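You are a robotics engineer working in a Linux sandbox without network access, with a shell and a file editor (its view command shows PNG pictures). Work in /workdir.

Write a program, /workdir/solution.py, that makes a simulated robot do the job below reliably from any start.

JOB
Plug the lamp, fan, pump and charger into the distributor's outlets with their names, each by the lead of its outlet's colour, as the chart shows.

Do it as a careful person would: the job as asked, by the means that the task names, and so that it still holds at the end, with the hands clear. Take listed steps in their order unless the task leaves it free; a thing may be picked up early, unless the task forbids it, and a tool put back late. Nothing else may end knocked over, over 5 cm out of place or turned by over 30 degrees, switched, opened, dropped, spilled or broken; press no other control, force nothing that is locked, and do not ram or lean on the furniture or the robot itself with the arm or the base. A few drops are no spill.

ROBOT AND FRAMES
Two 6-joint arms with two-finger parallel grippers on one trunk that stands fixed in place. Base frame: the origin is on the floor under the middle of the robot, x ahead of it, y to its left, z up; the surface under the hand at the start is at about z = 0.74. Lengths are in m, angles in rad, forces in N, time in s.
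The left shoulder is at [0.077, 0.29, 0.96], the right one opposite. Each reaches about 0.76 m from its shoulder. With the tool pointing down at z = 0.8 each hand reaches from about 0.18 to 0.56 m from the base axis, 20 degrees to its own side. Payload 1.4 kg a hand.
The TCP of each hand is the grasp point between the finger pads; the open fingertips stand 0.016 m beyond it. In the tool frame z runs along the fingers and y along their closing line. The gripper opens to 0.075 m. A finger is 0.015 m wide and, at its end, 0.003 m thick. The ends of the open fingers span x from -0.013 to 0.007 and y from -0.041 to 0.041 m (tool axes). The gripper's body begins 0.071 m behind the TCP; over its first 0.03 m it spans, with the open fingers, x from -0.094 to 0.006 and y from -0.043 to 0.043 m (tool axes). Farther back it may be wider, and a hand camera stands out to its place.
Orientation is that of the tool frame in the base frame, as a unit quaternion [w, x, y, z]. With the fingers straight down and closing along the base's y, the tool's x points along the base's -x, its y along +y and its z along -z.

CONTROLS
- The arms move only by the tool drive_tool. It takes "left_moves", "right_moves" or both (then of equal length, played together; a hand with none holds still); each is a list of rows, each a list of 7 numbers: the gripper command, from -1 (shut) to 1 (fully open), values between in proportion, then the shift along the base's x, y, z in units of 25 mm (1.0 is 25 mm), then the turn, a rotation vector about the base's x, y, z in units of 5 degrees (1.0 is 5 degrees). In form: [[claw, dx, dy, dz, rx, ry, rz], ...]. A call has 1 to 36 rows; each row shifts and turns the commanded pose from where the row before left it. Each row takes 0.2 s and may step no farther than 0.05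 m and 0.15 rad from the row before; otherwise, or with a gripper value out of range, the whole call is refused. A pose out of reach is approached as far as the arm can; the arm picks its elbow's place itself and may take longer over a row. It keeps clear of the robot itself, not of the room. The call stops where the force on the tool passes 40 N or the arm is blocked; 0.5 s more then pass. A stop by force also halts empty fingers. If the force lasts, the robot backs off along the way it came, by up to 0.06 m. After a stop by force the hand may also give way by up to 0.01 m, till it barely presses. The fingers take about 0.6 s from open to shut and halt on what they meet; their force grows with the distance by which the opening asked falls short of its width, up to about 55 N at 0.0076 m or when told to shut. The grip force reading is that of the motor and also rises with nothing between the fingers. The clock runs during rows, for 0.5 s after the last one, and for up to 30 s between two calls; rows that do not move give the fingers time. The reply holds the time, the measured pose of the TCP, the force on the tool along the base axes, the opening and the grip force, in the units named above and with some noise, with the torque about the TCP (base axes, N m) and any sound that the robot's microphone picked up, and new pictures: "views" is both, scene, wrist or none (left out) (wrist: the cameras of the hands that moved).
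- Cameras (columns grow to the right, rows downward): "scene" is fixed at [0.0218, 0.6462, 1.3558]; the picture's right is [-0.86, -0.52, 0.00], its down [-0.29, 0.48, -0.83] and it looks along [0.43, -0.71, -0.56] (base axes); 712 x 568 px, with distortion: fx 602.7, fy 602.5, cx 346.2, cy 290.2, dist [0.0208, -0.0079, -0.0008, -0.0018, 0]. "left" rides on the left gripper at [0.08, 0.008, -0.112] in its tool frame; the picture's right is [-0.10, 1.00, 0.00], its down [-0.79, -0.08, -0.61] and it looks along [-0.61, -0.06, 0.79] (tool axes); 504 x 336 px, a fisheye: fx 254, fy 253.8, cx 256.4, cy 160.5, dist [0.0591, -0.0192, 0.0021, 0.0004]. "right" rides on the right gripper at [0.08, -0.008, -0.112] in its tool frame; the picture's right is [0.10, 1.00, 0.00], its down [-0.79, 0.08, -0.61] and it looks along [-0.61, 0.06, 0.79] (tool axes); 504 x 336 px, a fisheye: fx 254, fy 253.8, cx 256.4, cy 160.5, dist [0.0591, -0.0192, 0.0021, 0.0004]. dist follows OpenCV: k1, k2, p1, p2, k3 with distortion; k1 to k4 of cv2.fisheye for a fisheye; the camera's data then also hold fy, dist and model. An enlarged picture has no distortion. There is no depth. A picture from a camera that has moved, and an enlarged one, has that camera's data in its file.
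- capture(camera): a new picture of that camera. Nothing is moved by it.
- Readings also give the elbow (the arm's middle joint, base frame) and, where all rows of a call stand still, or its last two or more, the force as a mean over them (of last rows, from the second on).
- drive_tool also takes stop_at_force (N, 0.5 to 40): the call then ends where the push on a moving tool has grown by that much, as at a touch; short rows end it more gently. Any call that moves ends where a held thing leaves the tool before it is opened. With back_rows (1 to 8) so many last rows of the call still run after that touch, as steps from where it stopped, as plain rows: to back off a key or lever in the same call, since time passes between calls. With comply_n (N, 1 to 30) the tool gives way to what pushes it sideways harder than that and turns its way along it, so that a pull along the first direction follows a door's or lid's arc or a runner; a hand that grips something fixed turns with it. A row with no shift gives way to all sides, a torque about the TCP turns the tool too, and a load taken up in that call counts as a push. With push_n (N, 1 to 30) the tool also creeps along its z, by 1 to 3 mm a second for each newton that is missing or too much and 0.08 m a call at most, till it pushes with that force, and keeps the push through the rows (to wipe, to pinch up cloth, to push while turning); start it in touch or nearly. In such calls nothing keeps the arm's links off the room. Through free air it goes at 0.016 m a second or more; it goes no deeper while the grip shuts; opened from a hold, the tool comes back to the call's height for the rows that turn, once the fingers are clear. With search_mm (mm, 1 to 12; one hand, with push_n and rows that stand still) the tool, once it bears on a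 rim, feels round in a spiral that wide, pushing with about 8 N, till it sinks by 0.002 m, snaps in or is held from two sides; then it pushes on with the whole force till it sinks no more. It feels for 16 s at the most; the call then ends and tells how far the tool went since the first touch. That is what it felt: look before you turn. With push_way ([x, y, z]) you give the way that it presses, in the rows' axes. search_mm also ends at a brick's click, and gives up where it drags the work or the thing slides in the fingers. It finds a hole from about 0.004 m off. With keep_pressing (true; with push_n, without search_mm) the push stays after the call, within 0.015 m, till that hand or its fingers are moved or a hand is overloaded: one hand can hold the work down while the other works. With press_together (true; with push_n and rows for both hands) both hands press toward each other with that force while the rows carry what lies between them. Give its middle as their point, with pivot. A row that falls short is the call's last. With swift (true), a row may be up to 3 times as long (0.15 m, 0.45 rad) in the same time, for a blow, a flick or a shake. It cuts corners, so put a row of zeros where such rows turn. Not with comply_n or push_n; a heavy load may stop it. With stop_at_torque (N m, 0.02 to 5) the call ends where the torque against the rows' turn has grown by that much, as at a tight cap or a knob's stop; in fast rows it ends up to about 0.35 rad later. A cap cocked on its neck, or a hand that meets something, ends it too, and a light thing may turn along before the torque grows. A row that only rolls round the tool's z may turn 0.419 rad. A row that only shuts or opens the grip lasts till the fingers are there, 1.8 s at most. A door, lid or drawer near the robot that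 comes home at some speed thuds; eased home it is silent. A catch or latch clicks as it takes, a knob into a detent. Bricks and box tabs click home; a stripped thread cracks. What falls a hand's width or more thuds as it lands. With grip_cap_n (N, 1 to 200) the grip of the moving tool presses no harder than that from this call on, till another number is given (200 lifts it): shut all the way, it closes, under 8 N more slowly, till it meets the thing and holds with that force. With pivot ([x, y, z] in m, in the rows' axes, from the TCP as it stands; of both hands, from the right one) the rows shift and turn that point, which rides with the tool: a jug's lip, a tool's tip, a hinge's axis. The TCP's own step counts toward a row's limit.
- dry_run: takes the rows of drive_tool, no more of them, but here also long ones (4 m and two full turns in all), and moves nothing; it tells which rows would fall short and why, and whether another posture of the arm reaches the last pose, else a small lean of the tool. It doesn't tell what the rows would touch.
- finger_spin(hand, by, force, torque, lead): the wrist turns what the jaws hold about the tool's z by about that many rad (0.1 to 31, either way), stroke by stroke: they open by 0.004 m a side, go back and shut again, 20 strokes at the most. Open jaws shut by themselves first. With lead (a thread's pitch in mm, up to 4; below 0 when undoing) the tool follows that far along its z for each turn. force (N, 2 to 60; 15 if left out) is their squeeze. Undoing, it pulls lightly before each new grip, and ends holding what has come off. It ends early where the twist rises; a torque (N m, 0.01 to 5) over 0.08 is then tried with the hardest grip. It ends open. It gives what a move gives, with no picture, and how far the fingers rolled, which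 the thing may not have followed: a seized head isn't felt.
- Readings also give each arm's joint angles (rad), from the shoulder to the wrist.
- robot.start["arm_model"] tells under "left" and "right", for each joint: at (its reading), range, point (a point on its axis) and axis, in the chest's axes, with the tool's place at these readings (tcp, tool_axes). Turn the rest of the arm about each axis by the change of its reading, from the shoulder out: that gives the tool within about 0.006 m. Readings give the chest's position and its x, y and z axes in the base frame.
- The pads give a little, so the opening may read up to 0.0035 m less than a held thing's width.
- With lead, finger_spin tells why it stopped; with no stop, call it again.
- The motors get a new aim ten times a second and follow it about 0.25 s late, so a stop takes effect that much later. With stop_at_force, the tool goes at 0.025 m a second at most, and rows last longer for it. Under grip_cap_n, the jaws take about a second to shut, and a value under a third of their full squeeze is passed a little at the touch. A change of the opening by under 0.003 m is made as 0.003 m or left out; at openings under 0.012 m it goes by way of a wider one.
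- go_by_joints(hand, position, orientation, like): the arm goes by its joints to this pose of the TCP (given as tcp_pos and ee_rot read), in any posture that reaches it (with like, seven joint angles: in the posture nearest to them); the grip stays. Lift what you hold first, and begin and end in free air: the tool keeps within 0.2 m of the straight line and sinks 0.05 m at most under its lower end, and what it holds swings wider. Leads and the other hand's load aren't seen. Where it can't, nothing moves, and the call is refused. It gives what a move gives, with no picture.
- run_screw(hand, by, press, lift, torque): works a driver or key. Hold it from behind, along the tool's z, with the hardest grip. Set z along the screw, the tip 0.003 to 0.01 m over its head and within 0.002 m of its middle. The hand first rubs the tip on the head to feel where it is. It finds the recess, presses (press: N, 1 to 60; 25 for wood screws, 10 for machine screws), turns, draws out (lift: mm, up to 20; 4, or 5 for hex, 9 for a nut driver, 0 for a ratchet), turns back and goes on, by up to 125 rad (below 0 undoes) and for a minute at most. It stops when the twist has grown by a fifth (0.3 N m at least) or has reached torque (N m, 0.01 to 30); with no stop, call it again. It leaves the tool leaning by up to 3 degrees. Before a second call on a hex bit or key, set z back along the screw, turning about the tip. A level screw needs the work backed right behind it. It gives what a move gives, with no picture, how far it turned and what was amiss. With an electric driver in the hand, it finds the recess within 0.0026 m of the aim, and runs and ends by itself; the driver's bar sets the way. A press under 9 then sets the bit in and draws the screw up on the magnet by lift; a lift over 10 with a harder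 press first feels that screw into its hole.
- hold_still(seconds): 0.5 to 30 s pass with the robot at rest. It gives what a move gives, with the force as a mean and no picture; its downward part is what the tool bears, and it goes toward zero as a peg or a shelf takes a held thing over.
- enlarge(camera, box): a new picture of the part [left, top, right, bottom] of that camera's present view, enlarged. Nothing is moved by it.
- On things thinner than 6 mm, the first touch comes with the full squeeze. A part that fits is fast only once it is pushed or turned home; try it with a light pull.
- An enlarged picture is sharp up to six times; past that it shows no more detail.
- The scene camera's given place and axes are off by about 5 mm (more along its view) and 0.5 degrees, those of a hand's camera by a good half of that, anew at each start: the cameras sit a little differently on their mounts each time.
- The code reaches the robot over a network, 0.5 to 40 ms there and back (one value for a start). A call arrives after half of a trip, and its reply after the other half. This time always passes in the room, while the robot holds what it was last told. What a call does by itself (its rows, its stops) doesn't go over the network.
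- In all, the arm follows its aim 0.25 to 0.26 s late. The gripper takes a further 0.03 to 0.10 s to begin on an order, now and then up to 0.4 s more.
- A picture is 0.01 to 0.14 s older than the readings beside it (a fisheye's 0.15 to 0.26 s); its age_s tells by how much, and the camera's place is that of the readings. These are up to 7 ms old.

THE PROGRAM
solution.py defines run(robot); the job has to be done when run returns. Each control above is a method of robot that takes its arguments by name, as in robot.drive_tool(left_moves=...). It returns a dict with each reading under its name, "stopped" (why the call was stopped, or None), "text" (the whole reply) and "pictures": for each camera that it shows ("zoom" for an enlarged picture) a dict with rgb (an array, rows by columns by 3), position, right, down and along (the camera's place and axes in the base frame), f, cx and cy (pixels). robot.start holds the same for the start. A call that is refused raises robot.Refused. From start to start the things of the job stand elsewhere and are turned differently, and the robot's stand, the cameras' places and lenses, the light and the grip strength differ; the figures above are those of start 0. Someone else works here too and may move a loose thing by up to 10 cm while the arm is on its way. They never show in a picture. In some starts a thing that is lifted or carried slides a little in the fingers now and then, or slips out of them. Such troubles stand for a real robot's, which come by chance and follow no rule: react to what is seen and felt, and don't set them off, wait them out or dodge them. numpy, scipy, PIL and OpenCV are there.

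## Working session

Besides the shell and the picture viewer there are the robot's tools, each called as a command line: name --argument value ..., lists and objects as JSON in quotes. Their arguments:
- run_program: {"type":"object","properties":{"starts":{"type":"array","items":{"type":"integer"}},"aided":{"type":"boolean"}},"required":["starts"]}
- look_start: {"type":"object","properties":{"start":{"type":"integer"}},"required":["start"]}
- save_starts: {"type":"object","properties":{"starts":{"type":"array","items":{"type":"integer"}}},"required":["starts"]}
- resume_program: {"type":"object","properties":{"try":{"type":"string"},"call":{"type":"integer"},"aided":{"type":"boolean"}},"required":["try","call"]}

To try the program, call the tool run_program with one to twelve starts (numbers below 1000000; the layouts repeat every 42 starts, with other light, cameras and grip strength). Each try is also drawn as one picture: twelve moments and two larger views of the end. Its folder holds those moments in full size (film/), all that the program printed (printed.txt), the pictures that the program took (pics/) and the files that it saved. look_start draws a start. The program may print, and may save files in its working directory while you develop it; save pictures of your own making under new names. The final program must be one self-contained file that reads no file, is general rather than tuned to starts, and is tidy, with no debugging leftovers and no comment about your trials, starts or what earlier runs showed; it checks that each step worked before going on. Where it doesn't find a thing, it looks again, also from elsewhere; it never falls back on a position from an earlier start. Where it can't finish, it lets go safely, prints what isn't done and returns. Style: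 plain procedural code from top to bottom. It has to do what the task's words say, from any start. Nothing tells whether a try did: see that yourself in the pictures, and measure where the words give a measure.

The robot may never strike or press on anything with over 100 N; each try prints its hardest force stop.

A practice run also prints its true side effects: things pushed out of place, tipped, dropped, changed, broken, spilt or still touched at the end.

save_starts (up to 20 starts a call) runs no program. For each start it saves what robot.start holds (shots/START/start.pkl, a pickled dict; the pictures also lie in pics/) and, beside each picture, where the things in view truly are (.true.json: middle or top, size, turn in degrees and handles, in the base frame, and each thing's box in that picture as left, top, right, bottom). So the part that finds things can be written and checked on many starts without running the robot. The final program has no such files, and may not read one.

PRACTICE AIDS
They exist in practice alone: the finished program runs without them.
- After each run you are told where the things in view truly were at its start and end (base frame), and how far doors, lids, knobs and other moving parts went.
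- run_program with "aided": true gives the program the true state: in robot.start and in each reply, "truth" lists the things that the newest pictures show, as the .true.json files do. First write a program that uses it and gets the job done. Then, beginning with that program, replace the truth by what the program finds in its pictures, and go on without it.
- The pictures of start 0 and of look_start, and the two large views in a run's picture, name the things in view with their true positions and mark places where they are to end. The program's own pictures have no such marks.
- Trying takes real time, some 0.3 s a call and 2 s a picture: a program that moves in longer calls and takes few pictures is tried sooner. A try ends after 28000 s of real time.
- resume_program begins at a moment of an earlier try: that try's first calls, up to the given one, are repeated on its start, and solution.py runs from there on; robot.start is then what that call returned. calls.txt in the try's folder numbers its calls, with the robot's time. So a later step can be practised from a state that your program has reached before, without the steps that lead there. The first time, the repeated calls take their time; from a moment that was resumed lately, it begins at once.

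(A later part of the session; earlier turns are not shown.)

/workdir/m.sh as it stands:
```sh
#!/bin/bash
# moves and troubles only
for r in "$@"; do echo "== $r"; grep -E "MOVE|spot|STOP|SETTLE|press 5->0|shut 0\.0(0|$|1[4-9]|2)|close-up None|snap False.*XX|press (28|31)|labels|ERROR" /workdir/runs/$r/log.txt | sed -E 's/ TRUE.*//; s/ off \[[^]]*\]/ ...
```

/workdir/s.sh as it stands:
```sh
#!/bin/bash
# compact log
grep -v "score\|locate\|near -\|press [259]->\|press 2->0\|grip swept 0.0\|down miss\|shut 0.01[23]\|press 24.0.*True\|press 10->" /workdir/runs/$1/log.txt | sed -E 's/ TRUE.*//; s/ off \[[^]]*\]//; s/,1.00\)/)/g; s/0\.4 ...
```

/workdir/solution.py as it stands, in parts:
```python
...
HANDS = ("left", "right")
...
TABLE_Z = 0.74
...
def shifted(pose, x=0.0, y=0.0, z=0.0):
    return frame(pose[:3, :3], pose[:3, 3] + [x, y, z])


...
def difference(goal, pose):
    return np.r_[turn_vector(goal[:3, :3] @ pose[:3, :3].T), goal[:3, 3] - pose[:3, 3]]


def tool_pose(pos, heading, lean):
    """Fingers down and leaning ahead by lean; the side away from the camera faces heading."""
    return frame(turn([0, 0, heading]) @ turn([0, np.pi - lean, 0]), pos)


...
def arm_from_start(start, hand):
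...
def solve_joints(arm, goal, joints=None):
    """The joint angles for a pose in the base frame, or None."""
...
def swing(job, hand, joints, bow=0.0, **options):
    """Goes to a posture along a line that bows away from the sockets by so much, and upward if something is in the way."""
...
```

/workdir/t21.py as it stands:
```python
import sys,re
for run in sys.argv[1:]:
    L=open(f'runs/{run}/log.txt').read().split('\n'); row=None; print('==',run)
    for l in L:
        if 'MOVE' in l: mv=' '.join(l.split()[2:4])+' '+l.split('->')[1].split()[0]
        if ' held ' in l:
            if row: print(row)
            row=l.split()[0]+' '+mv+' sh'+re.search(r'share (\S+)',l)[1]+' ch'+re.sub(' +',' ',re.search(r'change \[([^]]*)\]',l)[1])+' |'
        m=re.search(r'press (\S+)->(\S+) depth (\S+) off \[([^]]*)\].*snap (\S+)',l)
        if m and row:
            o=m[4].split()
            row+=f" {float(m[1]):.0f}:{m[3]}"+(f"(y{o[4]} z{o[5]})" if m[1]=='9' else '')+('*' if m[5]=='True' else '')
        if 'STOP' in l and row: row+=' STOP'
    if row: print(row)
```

```bash
cd /workdir && ./s.sh 017_start22 170 | awk '$1>190 && $1<475' | grep -v "close-up\|socket"; python3 t21.py 017_start22 017_start26 | cut -c1-200
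```

```text
 199 survey r(-0.048,-0.336,-93,0.86) b(-0.077,0.332,54,0.88) y(-0.095,-0.153,-78,0.85) b(-0.113,0.360,54,0.73) y(-0.049,-0.129,-84,0.75)
 199 MOVE right red (-47,-336,6 h-93 p-3) -> -0.02 cost 0.88
 235 held (-75,-16,36 h-0 p4) share 0.84
 250 press 24.0->4 depth 12 F [-3, 3, 1.6] snap False
 254 press 28.0->4 depth 16 F [-3, 2, 0.1] snap True
 268 survey b(-0.113,0.359,54,0.83) y(-0.097,-0.153,-81,0.82) b(-0.076,0.332,54,0.61) y(-0.043,-0.128,-75,0.58) r(-0.104,-0.003,-160,0.35,0.42)
 268 MOVE right yellow (-43,-127,10 h-75 p5) -> 0.06 cost 2.22
 286 grip swept 0 opening 0.021 higher 0
 292 grip swept 0 opening 0.025 higher 0
 306 held (-79,62,40 h0 p-2) share 0.89
 337 survey y(-0.095,-0.159,-82,0.88) r(-0.135,-0.196,-96,0.88) b(-0.078,0.330,55,0.73) b(-0.112,0.361,55,0.72)
 337 MOVE right yellow (-95,-159,5 h-81 p-2) -> 0.29 [0, 0.35, 0, -0.008] cost -2.73
 376 held (-77,291,37 h-1 p1) share 0.79
 407 survey b(-0.077,0.332,53,0.95) b(-0.113,0.359,54,0.88) r(-0.259,0.096,-150,0.72)
 407 MOVE right red (-258,96,7 h-150 p5) -> -0.29 [-0, 0.35, 0, -0.008] roll 0.55 cost -1.90
 445 spot (-170,-0,7 h0)
 469 survey b(-0.077,0.332,53,0.81) b(-0.113,0.360,53,0.74)
 469 MOVE right blue (-76,332,6 h53 p-2) -> 0.02 [0, 0.55, 0, -0.008] cost 0.64
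== 017_start22
62.4 right green -0.06 sh0.71 ch 0.4 -9.8 0.2 8.2 -3.4 -0.1 | 2:8.4 5:9.7 9:10.9(y-7. z0.6) 5:8.3
80.4 right green -0.06 sh0.76 ch 0. 0.1 0.1 -0.5 -0.1 0.4 | 2:7.2 5:8.6 9:10.1(y-6.7 z-0.1) 5:6.8
95.0 right green -0.06 sh0.81 ch-0.2 3.5 0.1 -2.5 0.3 1.8 | 2:4.8 5:5.9 9:7.0(y-4.8 z0.7) 5:4.5
110.1 right green -0.06 sh0.81 ch-0.3 -0.4 0.2 1.2 -0.5 -0.7 | 2:6.2 5:8.9 9:12.3(y-8.6 z-0.) 24:15.5* 2:14.4
169.8 right green 0.17 sh0.67 ch-0.1 -0.3 0.5 1.2 -0.3 0.2 | 2:5.8 5:7.7 9:11.0(y-8. z-0.8) 24:14.6* 2:13.6
235.0 right red -0.02 sh0.84 ch-0.2 -3.7 -0.7 2.7 0.2 -1.8 | 2:6.4 5:8.2 9:11.8(y-8.2 z-1.5) 24:12.6 28:16.2* 2:14.9
306.6 right yellow 0.06 sh0.89 ch-0.2 2.2 -0.3 -1.5 -0.2 1.  | 2:3.5 5:5.5 9:8.2(y-6.3 z-0.6) 24:12.7* 2:11.7
376.1 right yellow 0.29 sh0.79 ch-0.4 -1.7 -0.7 1.8 0.1 -1.4 | 2:7.4 5:10.5 9:14.4(y-10.4 z-0.8) 24:17.0* 2:15.0
503.6 right blue 0.02 sh0.67 ch 0.1 -3.1 0. 0.6 0.1 -0.2 | 2:2.5 5:4.3 9:7.0(y-5.4 z0.4) 24:12.3* 2:11.5
572.7 right blue -0.17 sh0.78 ch 0.2 -2.2 0.5 2.6 0.3 -1.6 | 2:3.0 5:4.3 9:6.9(y-4.7 z-0.9) 24:12.4* 2:11.7
== 017_start26
60.5 right red -0.02 sh0.91 ch-0.1 -0.3 -0.2 0.6 1.8 -0.9 | 2:4.8 5:7.4 9:10.8(y-1.5 z-0.1) 24:14.4* 2:13.2
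118.8 right red -0.29 sh0.81 ch 0.1 -1.4 -0.1 1.6 0.3 0.  | 2:6.0 5:8.3 9:10.8(y0.2 z-0.2) 24:15.2* 2:14.1
178.5 right green -0.06 sh0.79 ch 0. 0.9 0.1 1.5 -0.2 1.  | 2:2.9 5:4.4 9:6.7(y-1.7 z0.6) 24:11.6* 2:10.4
239.8 left green 0.17 sh0.85 ch -0.3 -11.5 0.3 8.3 -0.1 0.6 | 2:7.6 5:9.0 9:10.2(y1.1 z1.9) 5:7.4
256.7 left green 0.17 sh0.79 ch-0.2 0.3 0.3 -0.4 -0. 0.5 | 2:7.1 5:8.5 9:10.0(y1.5 z1.5) 5:7.1
273.7 left green 0.17 sh0.73 ch-0.1 0.5 0.3 -0.1 0.5 0.7 | 2:7.1 5:8.4 9:9.8(y1. z3.2) 5:6.7
292.0 left green 0.17 sh0.73 ch-0.2 0.1 0.2 -0.4 -0.5 -0.2 | 2:7.1 5:10.8 9:13.0(y0.6 z0.8) 24:12.6 STOP 28:4.4 10:13.0 STOP 31:15.4* 10:17.9 2:16.1
360.3 right yellow 0.06 sh0.78 ch-0.1 -8.3 -0.4 2.5 0.4 -1.3 | 2:4.2 5:5.3 9:6.7(y-3.1 z-2.9) 5:2.1
378.0 right yellow 0.06 sh0.77 ch-0.4 -1.4 0.3 1.8 0.4 -1.5 | 2:6.2 5:9.3 9:12.3(y-0.6 z-0.7) 24:15.9* 2:14.6
435.2 left yellow 0.29 sh0.80 ch 0.1 2.9 0.1 -4.1 0.4 2.8 | 2:-0.7 5:1.1 9:4.2(y-0.6 z1.2) 24:8.5* 2:7.7
497.2 left blue 0.02 sh0.86 ch 0.1 -1.8 0.4 -0.2 -0.2 -0.3 | 2:4.1 5:6.3 9:9.3(y0.8 z-0.) 24:10.2 28:11.2* 2:9.2 24:1.8 28:3.3 31:3.0 2:1.3
588.1 left blue -0.17 sh0.71 ch 0.6 -1.7 0.4 0.8 -0.1 0.9 | 2:2.1 5:4.7 9:8.3(y2.1 z1.2) 24:11.8* 2:9.5 24:1.5 28:1.7 31:1.7 2:0.5 24:2.0 28:2.1 31:2.7 2:0.8 24:2.0 28:1.8 31:1.8 2:0.3
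```

```bash
cd /workdir && ./m.sh 017_start26 017_start12 | cut -c1-110 | head -64; grep socket runs/017_start26/log.txt | cut -c1-150 | tail -9
```

```text
== 017_start26
 22.0 labels (0, 2, 3, 1) margin 0.74
 28.7 right red (-71,-299,6.2 h-100) -> -0.02 c1.27
 87.7 right red (-148,-187,6.9 h-87) -> -0.29 [0.2, ] c-3.58
 145.7 right green (-68,214,6.7 h118) -> -0.06 [-0.2, 0.55, -0.3, -0.008] c1.44
 208.0 left green (-107,192,6.2 h118) -> 0.17 [-0.4, 0.45, 0.3, -0.008] c-2.28
 254.8 press 5->0 depth 7.4 F [-1.4, 0.1, -0.5] snap False
 271.8 press 5->0 depth 7.1 F [1.6, -0.2, -0.4] snap False
 290.1 press 5->0 depth 6.7 F [-0.2, -0.3, -0.3] snap False
 312.2 STOP left row 10 (left hand): the arm was blocked
 312.2 press 28.0->4.0 depth 4.4 F [-1.1, -0.1, 0.2] snap False
 316.1 STOP left row 8 (left hand): the arm was blocked
 316.1 press 31.0->4.0 depth 15.4 F [-1.5, 0.5, -3.6] snap True
 329.8 right yellow (-56,-179,6.1 h-80) -> 0.06 c0.45
 376.3 press 5->0 depth 2.1 F [0.0, 0.6, 0.3] snap False
 408.1 left yellow (-115,-181,6.1 h-91) -> 0.29 c-3.98
 466.3 left blue (-173,334,6.3 h109) -> 0.02 c0.12
 516.4 press 28.0->4.0 depth 11.2 F [-4.2, -0.5, 1.6] snap True
 536.5 press 28.0->4.0 depth 3.3 F [-3.3, -0.1, 2.2] snap False
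 540.5 press 31.0->4.0 depth 3.0 F [-4.2, -0.5, 2.0] snap False
 553.1 left blue (-116,335,5.8 h123) -> -0.17 [-0.4, ] roll -0.4 c-2.21
 649.8 press 28.0->4.0 depth 1.7 F [-4.6, -1.0, 2.9] snap False
 653.7 press 31.0->4.0 depth 1.7 F [-4.2, -0.2, 0.9] snap False
 673.2 press 28.0->4.0 depth 2.1 F [-5.2, 1.0, 1.7] snap False
 677.1 press 31.0->4.0 depth 2.7 F [-3.0, -1.5, 2.3] snap False
 696.2 press 28.0->4.0 depth 1.8 F [-4.1, -0.3, 2.5] snap False
 700.2 press 31.0->4.0 depth 1.8 F [-2.5, -0.6, -0.7] snap False
== 017_start12
 22.3 labels (2, 0, 1, 3) margin 0.02
 36.2 labels (0, 2, 3, 1) margin 0.83
 43.9 right red (-56,-327,6.2 h-111) -> -0.02 c1.30
 94.6 press 5->0 depth 6.1 F [-0.7, 1.2, 3.3] snap False
 124.1 right red (-140,-233,6.6 h-106) -> -0.29 [0.2, ] c-3.58
 183.9 right blue (-182,131,6.1 h113) -> 0.02 [0.0, 0.55, 0.0, -0.008] c3.81
 233.6 press 5->0 depth 8.8 F [-1.4, 0.6, -0.4] snap False
 264.9 right blue (-156,147,6.1 h120) -> -0.17 [-0.2, 0.55, 0.0, -0.008] c-3.36
 335.4 left green (-56,148,5.7 h81) -> -0.06 [0.0, 0.55, 0.0, -0.008] roll -0.2 c0.76
 400.0 left green (-99,145,5.9 h91) -> 0.17 [-0.2, ] c-3.56
 465.1 left yellow (-99,-196,6.4 h-107) -> 0.06 [0.0, 0.55, 0.3, -0.008] c1.51
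 533.6 right yellow (-57,-212,6.5 h-117) -> None [3.142, 0.45, 0.0, 0.0] c0.06
 556.0 spot (-140,60,7.0 h-45)
 577.2 left yellow (-150,46,6.2 h-111) -> 0.29 c-3.78
 630.3 STOP left row 10 (left hand): the arm was blocked
 630.3 press 28.0->4.0 depth -17.6 F [-4.3, -0.7, -1.6] snap False
 631.8 SETTLE failed 1 [-34.7 1.6 -5.9]
 651.0 STOP left row 9 (left hand): the arm was blocked
 651.0 press 28.0->4.0 depth -10.2 F [-4.0, -0.2, -0.6] snap False
 652.5 SETTLE failed 1 [-27.3 1.3 -1.9]
 687.9 STOP left row 10 (left hand): the arm was blocked
 687.9 press 28.0->4.0 depth -8.9 F [-0.8, 0.3, 0.8] snap False
 691.6 spot False
 703.2 left yellow (-41,291,6.2 h-76) -> 0.29 c-3.48
 756.1 STOP left row 9 (left hand): the arm was blocked
 756.1 press 28.0->4.0 depth -11.4 F [-3.1, -0.3, -1.2] snap False
 757.7 SETTLE failed 1 [-26.6 0.5 -1.7]
 793.7 STOP left row 10 (left hand): the arm was blocked
 793.7 press 28.0->4.0 depth -19.2 F [-2.8, -0.2, -0.8] snap False
 798.1 spot False
 809.0 left yellow (-41,279,9.3 h-85) -> 0.29 c-0.23
 828.7 right yellow (-38,-399,8.6 h-7) -> None c2.43
 834.7 close-up None
 844.7 right yellow (-41,-402,7.0 h94) -> None [3.142, 0.45, 0.0, 0.0] c4.12
 866.8 left yellow (-39,288,6.0 h-85) -> 0.29 c1.15
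 881.3 left yellow (-41,288,8.0 h-96) -> None [3.142, 0.45, 0.0, 0.0] c1.88
 620.7    socket -0.17 (-15.2,-169.3,36.2 h-1.5 p-1.3) share 0.93 fill 1.00 TRUE [0.468, -0.16, 0.777] yaw -90.0 tilt 87
 623.7    socket -0.06 (-16.0,-60.2,36.0 h0.5 p0.4) share 0.63 fill 1.00 TRUE [0.469, -0.05, 0.776] yaw -90.0 tilt 91
 626.3    socket -0.02 (-16.2,-20.1,35.9 h0.7 p0.3) share 0.75 fill 0.87 TRUE [0.468, -0.01, 0.776] yaw -90.0 tilt 91
 633.0    socket 0.02 (-17.6,21.1,36.0 h-2.1 p-1.0) share 0.74 fill 1.00 TRUE [0.466, 0.031, 0.777] yaw -93.0 tilt 88
 658.6    socket 0.02 (-17.5,20.3,35.9 h-0.6 p-1.7) share 0.80 fill 1.00 TRUE [0.465, 0.03, 0.777] yaw -91.0 tilt 87
 682.0    socket 0.02 (-17.4,20.7,35.8 h-1.6 p-1.5) share 0.80 fill 1.00 TRUE [0.466, 0.031, 0.777] yaw -92.0 tilt 87
 706.7    socket 0.06 (-15.5,60.2,36.5 h-0.5 p-2.5) share 0.91 fill 1.00 TRUE [0.468, 0.07, 0.777] yaw -91.0 tilt 87
 709.7    socket 0.17 (-14.6,171.2,36.1 h0.3 p-1.3) share 0.97 fill 1.00 TRUE [0.468, 0.18, 0.777] yaw -90.0 tilt 88
 712.9    socket 0.29 (-16.3,289.7,35.7 h-0.0 p0.1) share 0.95 fill 1.00 TRUE [0.469, 0.3, 0.775] yaw -18.0 tilt 92
```

```bash
cd /workdir && rm -f v/*.png; cat t9.py; python3 t9.py 017_start26 497.2 633.0 658.6; python3 t21.py 017_start12 | cut -c1-200 | tail -12
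```

```text
import dev,sys
from dev import *
L=load(sys.argv[1]); ts=[float(a) for a in sys.argv[2:]]; ims=[]
for t in ts:
    e=min(L,key=lambda e:abs(e['time']-t))
    for p in e['pics']:
        im=bgr(dec(p)); im=cv2.resize(im,None,fx=336/im.shape[0],fy=336/im.shape[0]); cv2.putText(im,str(e['time']),(5,20),0,0.6,(255,255,255),2); ims.append(im)
    if len(e['pics'])==2: ims[-2:]=[np.concatenate(ims[-2:],1)]
mont(ims,2,'v/a.png')
155.0 right red -0.29 sh0.71 ch 0. 2.8 0.2 0.7 -0.2 2.  | 2:1.4 5:3.3 9:6.3(y-0.3 z0.5) 24:10.6* 2:9.7
218.1 right blue 0.02 sh0.57 ch-0.3 -5.5 0. 5.2 0.2 -3.6 | 2:9.4 5:10.7 9:12.3(y-1.8 z3.6) 5:8.8
235.5 right blue 0.02 sh0.78 ch-0.2 -0. -0.1 0.1 -0.1 0.4 | 2:10.4 5:12.9 9:16.2(y-1.2 z-0.6) 24:19.2* 2:17.9
307.3 right blue -0.17 sh0.72 ch-0.4 -0.3 -0.1 -0. -0.2 0.4 | 2:4.4 5:7.4 9:10.1(y-1.6 z0.4) 24:14.2* 2:13.3
368.8 left green -0.06 sh0.89 ch-0.1 -0.1 0.1 -1.2 4.2 1.1 | 2:2.8 5:5.2 9:8.6(y0.2 z-0.1) 24:11.9* 2:10.9
434.7 left green 0.17 sh0.95 ch-0.3 -0.5 -0.1 1. 0.4 1.9 | 2:2.6 5:5.3 9:8.6(y0.2 z0.1) 24:12.5* 2:11.2
502.5 left yellow 0.06 sh0.97 ch-0.7 1.7 -0.2 -2.4 -0.2 1.8 | 2:3.0 5:4.7 9:7.9(y-0.6 z0.1) 24:11.7* 2:10.7
610.2 left yellow 0.29 sh0.97 ch-1. -0.6 -0. -0. 0. 0.4 | 2:3.1 5:5.4 9:8.6(y-0.8 z-1.1) 24:10.3 STOP 28:-17.6
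631.8 left yellow 0.29 sh0.97 ch-0.4 -3.6 -0.2 -0.6 -0.3 1.1 | 2:2.8 5:5.1 9:8.1(y-0.5 z0.) 24:10.3 STOP 28:-10.2
652.5 left yellow 0.29 sh0.97 ch-0.4 -0.1 -0.3 0. 0.4 -0.7 | 2:2.1 5:4.9 9:8.1(y-0.1 z-2.9) 24:10.6* 2:8.8 24:2.1 STOP 28:-8.9
737.1 left yellow 0.29 sh0.97 ch 0.4 0.6 0.3 -2.7 -0. 1.5 | 2:2.8 5:4.3 9:8.6(y-0.8 z-0.2) 24:10.5 STOP 28:-11.4
757.7 left yellow 0.29 sh0.94 ch 0.2 0.4 0. -0.4 0.1 -0.  | 2:2.6 5:4.8 9:8.1(y-0.6 z-0.3) 24:10.5* 2:8.8 24:1.8 STOP 28:-19.2
```

View /workdir/v/a.png

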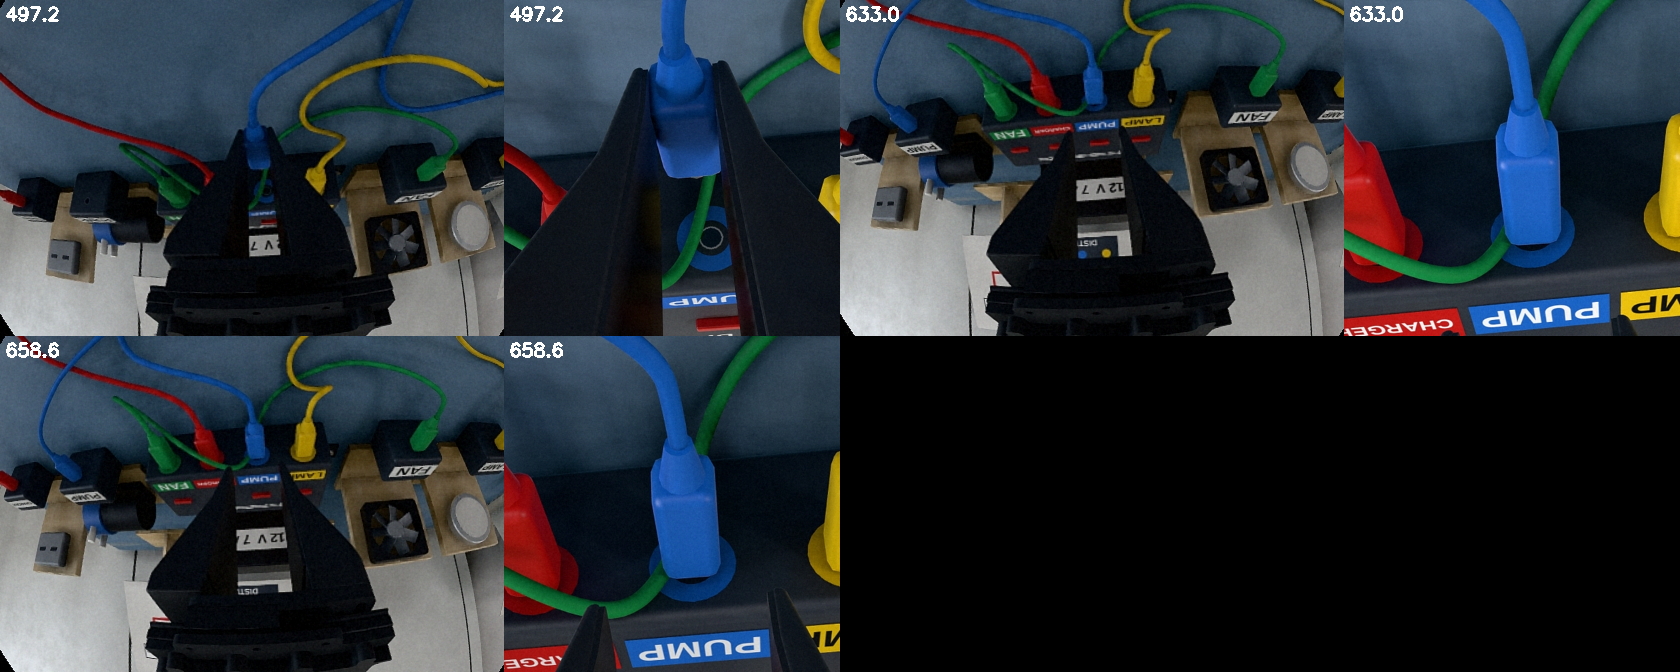

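```bash
cd /workdir && rm -f v/*.png; grep -E "socket|held" runs/017_start12/log.txt | awk '$1>600 && $1<800' | cut -c1-170; python3 t9.py 017_start12 610.2 652.5 673.8 779
```

```text
 610.2    held (-77.5,290.7,39.0 h-0.0 p0.8) share 0.97 change [-1.  -0.6 -0.  -0.   0.   0.4] TRUE [0.457, 0.301, 0.779] yaw -40.0 tilt 92
 631.8    held (-45.1,289.0,44.4 h0.3 p11.1) share 0.97 change [-0.4 -3.6 -0.2 -0.6 -0.3  1.1] TRUE [0.489, 0.299, 0.784] yaw 2.0 tilt 102
 652.5    held (-50.6,289.8,37.7 h-0.1 p6.0) share 0.97 change [-0.4 -0.1 -0.3  0.   0.4 -0.7] TRUE [0.483, 0.3, 0.778] yaw -4.0 tilt 97
 673.8    socket 0.29 (-18.3,290.7,36.4 h-1.4 p-2.1) share 0.94 fill 1.00 TRUE [0.516, 0.301, 0.777] yaw 168.0 tilt 86
 691.6    socket 0.29 (-18.9,290.1,35.9 h-0.2 p-0.1) share 0.04 fill 0.00 TRUE [0.492, 0.301, 0.747] yaw 22.0 tilt 90
 737.1    held (-82.9,290.9,38.4 h0.6 p-0.4) share 0.97 change [ 0.4  0.6  0.3 -2.7 -0.   1.5] TRUE [0.451, 0.301, 0.779] yaw 74.0 tilt 90
 757.7    held (-53.1,288.8,39.4 h-0.4 p6.0) share 0.94 change [ 0.2  0.4  0.  -0.4  0.1 -0. ] TRUE [0.48, 0.299, 0.78] yaw 1.0 tilt 97
 778.7    socket 0.29 (-17.6,290.7,35.9 h-1.5 p-2.2) share 0.95 fill 1.00 TRUE [0.516, 0.301, 0.778] yaw -166.0 tilt 86
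 798.1    socket 0.29 (-15.3,289.9,36.0 h0.2 p-0.0) share 0.04 fill 0.00 TRUE [0.495, 0.295, 0.747] yaw 15.0 tilt 90
```

View /workdir/v/a.png

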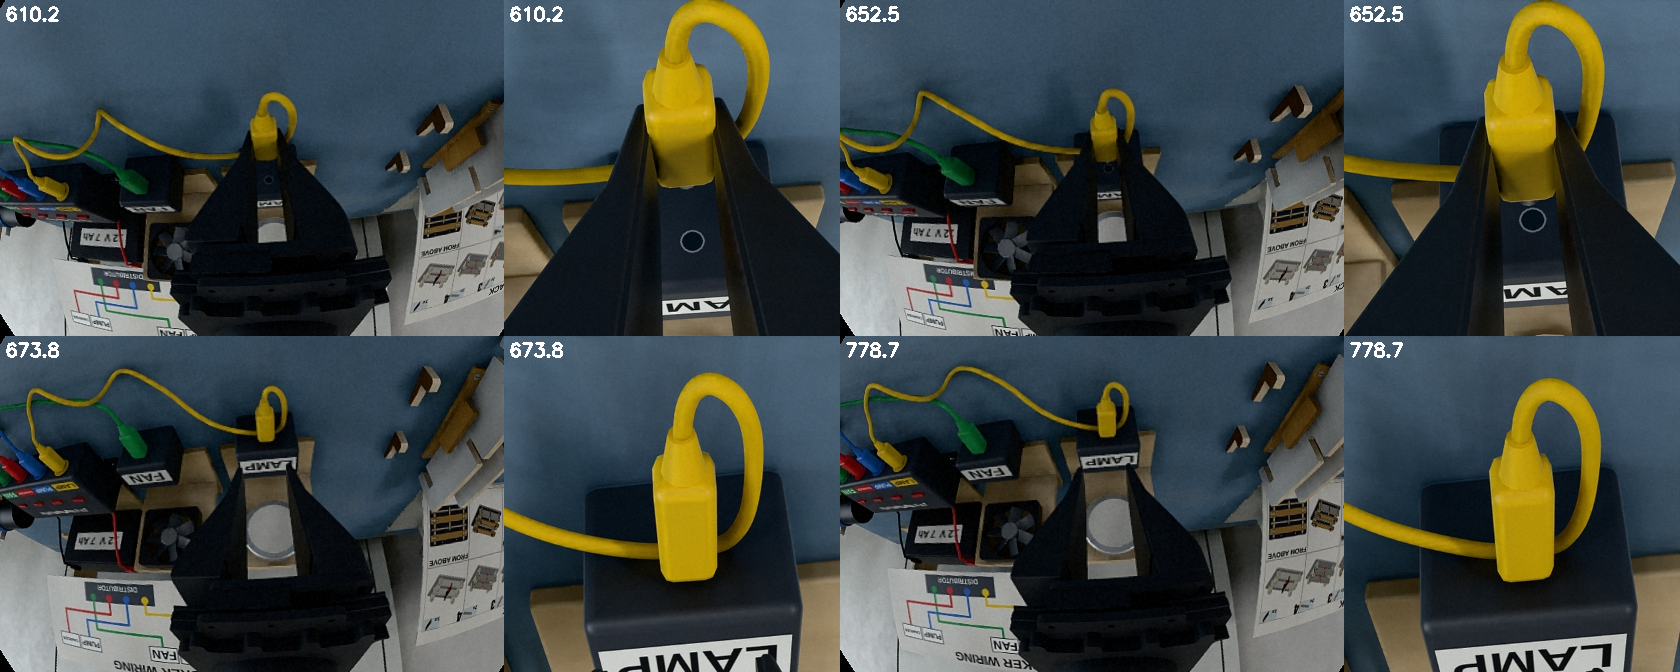

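```bash
cd /workdir && ./m.sh 017_start2 | cut -c1-120 | sed -n 8,42p; python3 t21.py 017_start2 017_start10 017_start21 017_start3| grep -E "STOP|5:[-0-9.]*$|==|28:" | cut -c1-200
```

```text
 340.4 right blue (-95,130,6.4 h84) -> -0.17 c-3.96
 401.9 left green (-25,378,5.6 h95) -> 0.17 c2.79
 463.5 left green (19,386,7.8 h96) -> -0.06 [-0.4, 0.45, -0.3, -0.008] c-2.31
 486.1 left green (22,388,5.9 h103) -> None [3.142, 0.15, -0.5, 0.0] c2.49
 513.3 shut 0.0143
 516.0 spot (-140,-0,7.0 h22)
 538.7 right green (-129,71,7.3 h148) -> -0.06 c-3.90
 588.3 press 5->0 depth -1.4 F [-0.9, 0.5, -0.1] snap False
 606.0 press 5->0 depth -2.3 F [-1.7, -1.0, 0.4] snap False
 627.2 STOP right row 11 (right hand): the arm was blocked
 627.2 press 28.0->4.0 depth -5.8 F [-1.4, -1.3, 0.3] snap False
 645.8 press 5->0 depth -0.3 F [-0.9, 0.7, 0.5] snap False
 663.6 press 5->0 depth -0.4 F [-1.3, 0.2, 0.4] snap False
 681.3 press 5->0 depth -0.6 F [-1.1, 1.3, 0.4] snap False
 698.0 press 5->0 depth -0.4 F [-0.9, -0.6, -0.5] snap False
 714.4 press 5->0 depth -0.1 F [-1.1, 1.3, -0.5] snap False
 716.7 spot (-140,30,7.0 h0)
 734.3 left green (-140,36,7.0 h36) -> -0.06 c-1.06
 779.8 press 5->0 depth 0.1 F [0.1, 1.3, 0.8] snap False
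 797.3 press 5->0 depth 1.0 F [1.0, -1.7, 0.2] snap False
 814.8 press 5->0 depth -0.0 F [0.4, -1.2, -0.2] snap False
 833.0 press 5->0 depth 0.2 F [-1.8, 1.3, -0.3] snap False
 850.6 press 5->0 depth 0.3 F [-2.1, 2.4, -0.2] snap False
 867.2 press 5->0 depth 0.6 F [0.5, -1.9, 0.2] snap False
 889.4 press 28.0->4.0 depth 8.0 F [-4.2, 1.0, 0.4] snap False
 893.4 press 31.0->4.0 depth 8.3 F [-4.1, 1.2, -0.3] snap False
 913.2 press 5->0 depth -0.0 F [-2.2, 2.4, 0.4] snap False
 915.5 spot (-80,-60,7.0 h0)
 932.6 right green (-75,-28,8.9 h28) -> -0.06 c-2.10
 970.2 spot (-140,-0,7.0 h0)
 972.3 STOP right row 1 (right hand): the held thing left the tool
 984.2 left green (-101,6.4,10 h62) -> -0.06 c-2.63
 991.6 close-up None
1008.4 right green (-103,-1,8.2 h61) -> -0.06 c-1.63
1015.2 close-up None
== 017_start2
573.2 right green -0.06 sh0.77 ch 0.2 -5.3 0. 0.1 -0.4 0.4 | 2:-1.0 5:0.1 9:1.6(y-0.3 z-1.6) 5:-1.4
590.0 right green -0.06 sh0.87 ch-0.1 -1.6 0. 0.9 0. 0.1 | 2:0.0 5:1.2 9:2.4(y1. z-0.8) 5:-2.3
607.7 right green -0.06 sh0.77 ch-0.1 -0.1 -0.4 0.6 -0.1 -0.4 | 2:1.7 5:3.5 9:7.0(y-0.9 z3.8) 24:6.4 STOP 28:-5.8
630.1 right green -0.06 sh0.77 ch-0.3 0.5 -0.2 -0.4 0.2 0.1 | 2:0.3 5:1.5 9:2.7(y0.4 z-0.4) 5:-0.3
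647.6 right green -0.06 sh0.83 ch 0.3 -0. -0.5 -0. -0.2 0.  | 2:0.4 5:1.2 9:2.5(y0.3 z-1.3) 5:-0.4
665.4 right green -0.06 sh0.83 ch 0.3 -0.4 -0.4 0.1 0.3 -0.  | 2:0.1 5:1.4 9:2.6(y-0.2 z-1.2) 5:-0.6
683.0 right green -0.06 sh0.77 ch 0.4 -0.8 -0.1 0. 0.4 -0.3 | 2:0.3 5:1.3 9:2.6(y1.2 z-2.1) 5:-0.4
699.7 right green -0.06 sh0.83 ch 0.4 0.4 -0.3 0.4 -0.4 -0.  | 2:0.4 5:1.6 9:2.9(y0.6 z-1.2) 5:-0.1
761.4 left green -0.06 sh0.81 ch-0.3 -4.1 0.2 -1.4 0.2 3.2 | 2:1.4 5:2.3 9:3.8(y1.8 z-0.1) 5:0.1
781.6 left green -0.06 sh0.81 ch-0.1 0.2 0.5 -0.1 0. 0.3 | 2:1.2 5:2.6 9:4.2(y1. z-0.6) 5:1.0
799.0 left green -0.06 sh0.84 ch-0.2 -0.1 0.5 0.2 0.3 -0.2 | 2:1.7 5:2.8 9:3.9(y2.7 z-2.1) 5:-0.0
816.6 left green -0.06 sh0.75 ch 0. -0.3 0.7 -0.3 -0.2 -0.  | 2:1.0 5:2.1 9:3.6(y2.6 z-0.9) 5:0.2
834.8 left green -0.06 sh0.84 ch-0.3 0.2 0.6 -0. 0.3 0.1 | 2:1.2 5:2.3 9:3.6(y2.9 z-2.3) 5:0.3
852.3 left green -0.06 sh0.81 ch 0. 0.4 0.3 -0.3 -0.1 -0.3 | 2:0.9 5:2.0 9:3.8(y2.6 z-3.) 5:0.6
869.0 left green -0.06 sh0.76 ch-0.1 -0.1 0.4 0.4 -0.1 0.3 | 2:2.4 5:3.7 9:7.0(y1.8 z1.9) 24:7.1 28:8.0 31:8.3 2:7.1
896.5 left green -0.06 sh0.73 ch 0.2 -0.3 0.6 -0. 0.4 -0.6 | 2:1.0 5:2.0 9:3.5(y3. z-2.1) 5:-0.0Traceback (most recent call last):
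  File "/workdir/t21.py", line 8, in <module>
    row=l.split()[0]+' '+mv+' sh'+re.search(r'share (\S+)',l)[1]+' ch'+re.sub(' +',' ',re.search(r'change \[([^]]*)\]',l)[1])+' |'
                                  ~~~~~~~~~~~~~~~~~~~~~~~~~~~^^^
TypeError: 'NoneType' object is not subscriptable
```

```bash
cd /workdir && rm -f v/*.png; sed -i "s/if ' held ' in l:/if ' held (' in l:/" t21.py; python3 t9.py 017_start2 573.2 580 761.4 768; python3 t21.py 017_start10 017_start21 017_start3| grep -E "STOP|5:[-0-9.]*$|==|28:" | cut -c1-200
```

```text
== 017_start10
411.1 left yellow 0.29 sh0.89 ch-0. -1.5 -0.2 -0.7 0.1 0.3 | 2:3.0 5:5.0 9:7.0(y-1.6 z-0.3) 24:8.1 STOP 28:9.5* 10:13.3 2:11.3
== 017_start21
367.8 left yellow 0.29 sh0.73 ch-0.1 -0.9 -0.2 1.2 -0.3 -1.4 | 2:6.3 5:7.3 9:9.4(y0.2 z-0.8) 5:8.0
== 017_start3
311.1 right yellow 0.06 sh0.80 ch 0.4 -4.8 0. 0.7 5.8 -1.7 | 2:5.1 5:6.5 9:8.1(y-2.9 z2.8) 5:5.3
978.4 left yellow 0.29 sh0.70 ch 0.2 -2. -0. 1.9 0.3 -1.1 | 2:4.0 5:5.4 9:8.1(y0.2 z0.1) 24:13.3* 2:12.2 STOP
```

View /workdir/v/a.png

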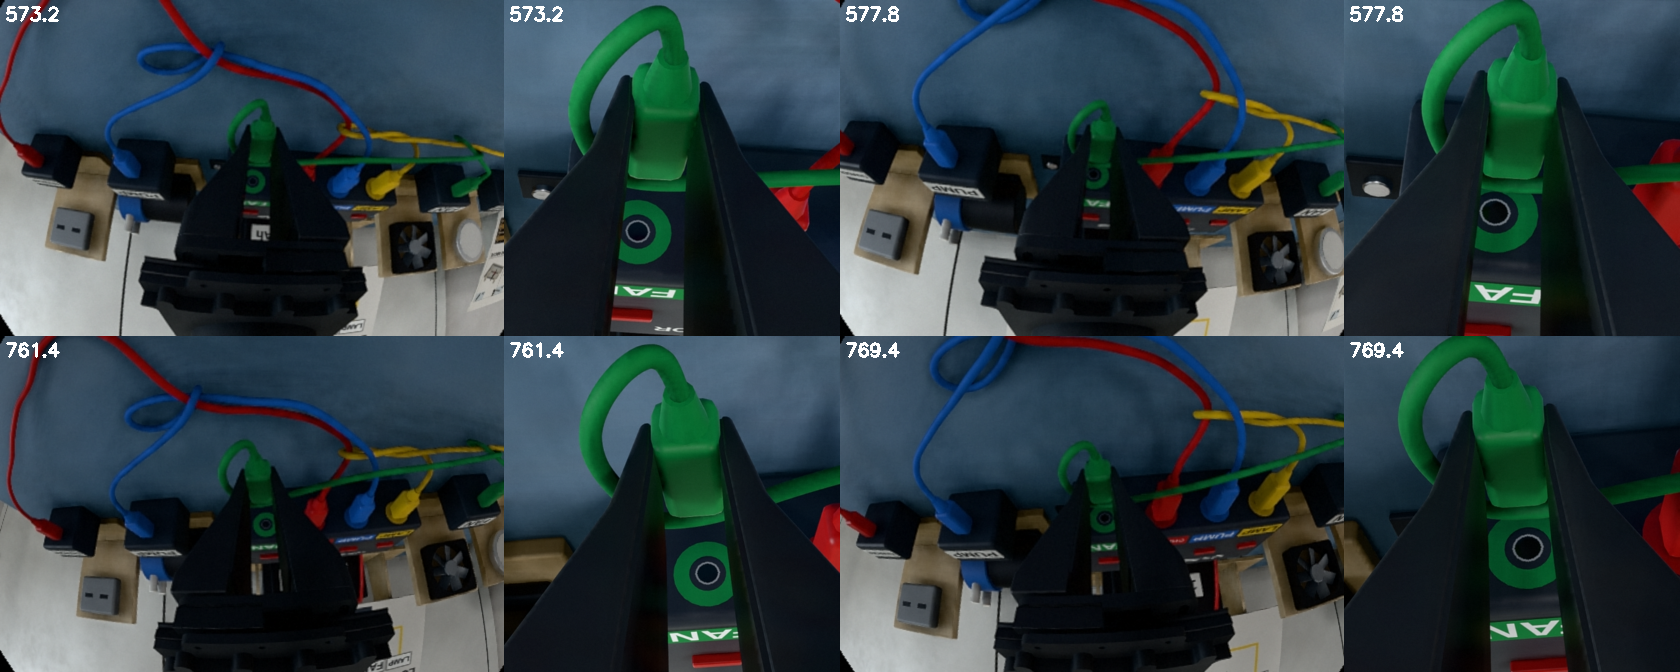

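```bash
cd /workdir && cat > exp_park.py <<'E'

def run(robot):
    job = {"robot": robot, "reply": robot.start, "bench": shifted(np.eye(4), -1, 0, -TABLE_Z), "sockets": [], "misses": [], "close_ups": []}
    job.update({hand: arm_from_start(robot.start, hand) for hand in HANDS})
    goals = [(0.35, 0.215, 1.2), (0.3, 0.2, 1.4), (0.25, 0.15, 1.4), (0.3, 0.27, 1.2), (0.25, 0.3, 1.2), (0.42, 0.28, 0.0), (0.3, 0.2, 0.0), (0.25,0.1,0.0)]
    for angle, radius, z in ((-10, 0.165, 0.24), (30, 0.165, 0.24), (60, 0.165, 0.24), (90, 0.165, 0.24), (60, 0.22, 0.3)):
        a = np.radians(angle)
        pose = tool_pose([0.077 + radius * np.cos(a), 0.29 + radius * np.sin(a), TABLE_Z + z], a, 0.1)
        ok = swing(job, "left", solve_joints(job["left"], pose))
        print("park", angle, radius, ok, job["reply"]["left_tcp_pos"], job["reply"]["left_elbow"], job["reply"]["time"])
        for x, y, h in goals:
            goal = tool_pose([x, y, 0.755], h, 0.45)
            j = solve_joints(job["right"], goal)
            up = shifted(goal, z=0.08)
            c = difference(up, job["right"]["command"])
            rows = [[1, *(c[3:] / 0.025).tolist(), *(np.degrees(c[:3]) / 5).tolist()], [1, 0, 0, -3.2, 0, 0, 0]]
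            t = robot.dry_run(right_moves=rows)["text"]
            print("   ", x, y, h, j is not None, t[:170].replace("\n", " | "))
    robot.capture(camera="scene")
E
cat src/[a-h]_*.py src/z_debug.py exp_park.py > solution.py
```

```text
(no output)
```

run_program --starts '[8]' --aided true

```text
start 8: the program ran to its end; ended at 12 s after 46 calls; force stops 0; side effects: none; picture: runs/018_start8/film.png
truly, at the start (base frame, m): yellow lead middle [0.372, -0.173, 0.744]; yellow plug middle [0.409, -0.301, 0.747], turned -159.0 degrees; yellow plug middle [0.448, -0.281, 0.747], turned -154.0 degrees; green lead middle [0.458, 0.258, 0.743]; green plug middle [0.462, 0.357, 0.747], turned 25.0 degrees; green plug middle [0.503, 0.376, 0.747], turned 25.0 degrees; blue lead middle [0.275, 0.162, 0.742]; blue plug middle [0.314, 0.289, 0.747], turned -27.0 degrees; blue plug middle [0.354, 0.268, 0.747], turned -27.0 degrees; red lead middle [0.325, -0.129, 0.743]; red plug middle [0.303, -0.261, 0.747], turned 179.0 degrees; red plug middle [0.339, -0.259, 0.747], turned 179.0 degrees; walnut wedge middle [0.457, 0.455, 0.751], turned 0.0 degrees
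truly, at the end (base frame, m): yellow lead middle [0.372, -0.173, 0.744]; yellow plug middle [0.409, -0.301, 0.747], turned -159.0 degrees; yellow plug middle [0.448, -0.281, 0.747], turned -154.0 degrees; green lead middle [0.458, 0.258, 0.743]; green plug middle [0.462, 0.357, 0.747], turned 25.0 degrees; green plug middle [0.503, 0.376, 0.747], turned 25.0 degrees; blue lead middle [0.275, 0.162, 0.742]; blue plug middle [0.314, 0.289, 0.747], turned -27.0 degrees; blue plug middle [0.354, 0.268, 0.747], turned -27.0 degrees; red lead middle [0.325, -0.129, 0.743]; red plug middle [0.303, -0.261, 0.747], turned 179.0 degrees; red plug middle [0.339, -0.259, 0.747], turned 179.0 degrees; oak guard rail middle [0.345, 0.62, 0.744], turned -90.0 degrees; walnut wedge middle [0.457, 0.455, 0.751], turned 0.0 degrees; white shelf strip middle [0.5, 0.53, 0.776], turned 0.0 degrees; white shelf strip middle [0.5, 0.585, 0.776], turned 0.0 degrees
 short: row 2 (row 2: the arm would meet the robot's body; short by 0.05 m and 0.0 rad; no clear posture reaches the last pose from here; it does wit
park 90 0.165 True [0.0797, 0.4561, 0.9787] [0.0519, 0.2262, 1.2059] 9.4
    0.35 0.215 1.2 True every row is in reach
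    0.3 0.2 1.4 True every row is in reach
    0.25 0.15 1.4 True every row is in reach
    0.3 0.27 1.2 False right hand would fall short: row 1, 2 (row 1: the arm can't take that pose from this posture; short by 0.056 m and 0.175 rad; no clear posture reaches the last pose from 
    0.25 0.3 1.2 False right hand would fall short: row 1, 2 (row 1: the arm can't take that pose from this posture; short by 0.076 m and 0.227 rad; no clear posture reaches the last pose from 
    0.42 0.28 0.0 False right hand would fall short: row 1, 2 (row 1: joint 4 at its end (1 is at the shoulder); short by 0.194 m and 0.209 rad; no clear posture reaches the last pose from here)
    0.3 0.2 0.0 True right hand would fall short: row 1, 2 (row 1: the arm can't take that pose from this posture; short by 0.011 m and 0.017 rad; no clear posture reaches the last pose from 
    0.25 0.1 0.0 True right hand would fall short: row 2 (row 2: the arm would meet the robot's body; short by 0.05 m and 0.0 rad; no clear posture reaches the last pose from here; it does wit
park 60 0.22 True [0.1876, 0.4797, 1.0384] [0.0572, 0.2949, 1.2232] 11.7
    0.35 0.215 1.2 True every row is in reach
    0.3 0.2 1.4 True every row is in reach
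    0.25 0.15 1.4 True every row is in reach
    0.3 0.27 1.2 False right hand would fall short: row 1, 2 (row 1: the arm can't take that pose from this posture; short by 0.056 m and 0.175 rad; no clear posture reaches the last pose from 
    0.25 0.3 1.2 False right hand would fall short: row 1, 2 (row 1: the arm can't take that pose from this posture; short by 0.076 m and 0.227 rad; no clear posture reaches the last pose from 
    0.42 0.28 0.0 False right hand would fall short: row 1, 2 (row 1: joint 4 at its end (1 is at the shoulder); short by 0.194 m and 0.209 rad; no clear posture reaches the last pose from here)
    0.3 0.2 0.0 True right hand would fall short: row 1, 2 (row 1: the arm can't take that pose from this posture; short by 0.011 m and 0.017 rad; no clear posture reaches the last pose from 
    0.25 0.1 0.0 True right hand would fall short: row 2 (row 2: the arm would meet the robot's body; short by 0.05 m and 0.0 rad; no clear posture reaches the last pose from here; it does wit
```

```bash
cd /workdir && grep -vE "0.3 0.27|0.25 0.3 |0.42 0.28" runs/018_start8/printed.txt | sed -E 's/right hand would fall short: //; s/; no clear.*//' | cut -c1-140 | head -24
```

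```text
park -10 0.165 True [0.2398, 0.263, 0.9796] [0.0119, 0.3099, 1.2152] 2.1
    0.35 0.215 1.2 True row 1, 2 (row 1: the arm would meet the other arm; short by 0.035 m and 0.122 rad; another posture of the arm reache
    0.3 0.2 1.4 True row 1, 2 (row 1: the arm would meet the other arm; short by 0.093 m and 0.419 rad; another posture of the arm reaches t
    0.25 0.15 1.4 True row 1, 2 (row 1: the arm would meet the other arm; short by 0.033 m and 0.157 rad; another posture of the arm reaches
    0.3 0.2 0.0 True row 1, 2 (row 1: the arm would meet the other arm; short by 0.129 m and 0.157 rad
    0.25 0.1 0.0 True row 2 (row 2: the arm would meet the robot's body; short by 0.05 m and 0.0 rad
park 30 0.165 True [0.2196, 0.3721, 0.9794] [0.0091, 0.276, 1.2129] 4.7
    0.35 0.215 1.2 True every row is in reach
    0.3 0.2 1.4 True every row is in reach
    0.25 0.15 1.4 True every row is in reach
    0.3 0.2 0.0 True row 1, 2 (row 1: the arm can't take that pose from this posture; short by 0.011 m and 0.017 rad
    0.25 0.1 0.0 True row 2 (row 2: the arm would meet the robot's body; short by 0.05 m and 0.0 rad
park 60 0.165 True [0.1585, 0.4325, 0.9794] [0.021, 0.2449, 1.2091] 6.9
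    0.35 0.215 1.2 True every row is in reach
    0.3 0.2 1.4 True every row is in reach
    0.25 0.15 1.4 True every row is in reach
    0.3 0.2 0.0 True row 1, 2 (row 1: the arm can't take that pose from this posture; short by 0.011 m and 0.017 rad
    0.25 0.1 0.0 True row 2 (row 2: the arm would meet the robot's body; short by 0.05 m and 0.0 rad
park 90 0.165 True [0.0797, 0.4561, 0.9787] [0.0519, 0.2262, 1.2059] 9.4
    0.35 0.215 1.2 True every row is in reach
    0.3 0.2 1.4 True every row is in reach
    0.25 0.15 1.4 True every row is in reach
    0.3 0.2 0.0 True row 1, 2 (row 1: the arm can't take that pose from this posture; short by 0.011 m and 0.017 rad
    0.25 0.1 0.0 True row 2 (row 2: the arm would meet the robot's body; short by 0.05 m and 0.0 rad
```

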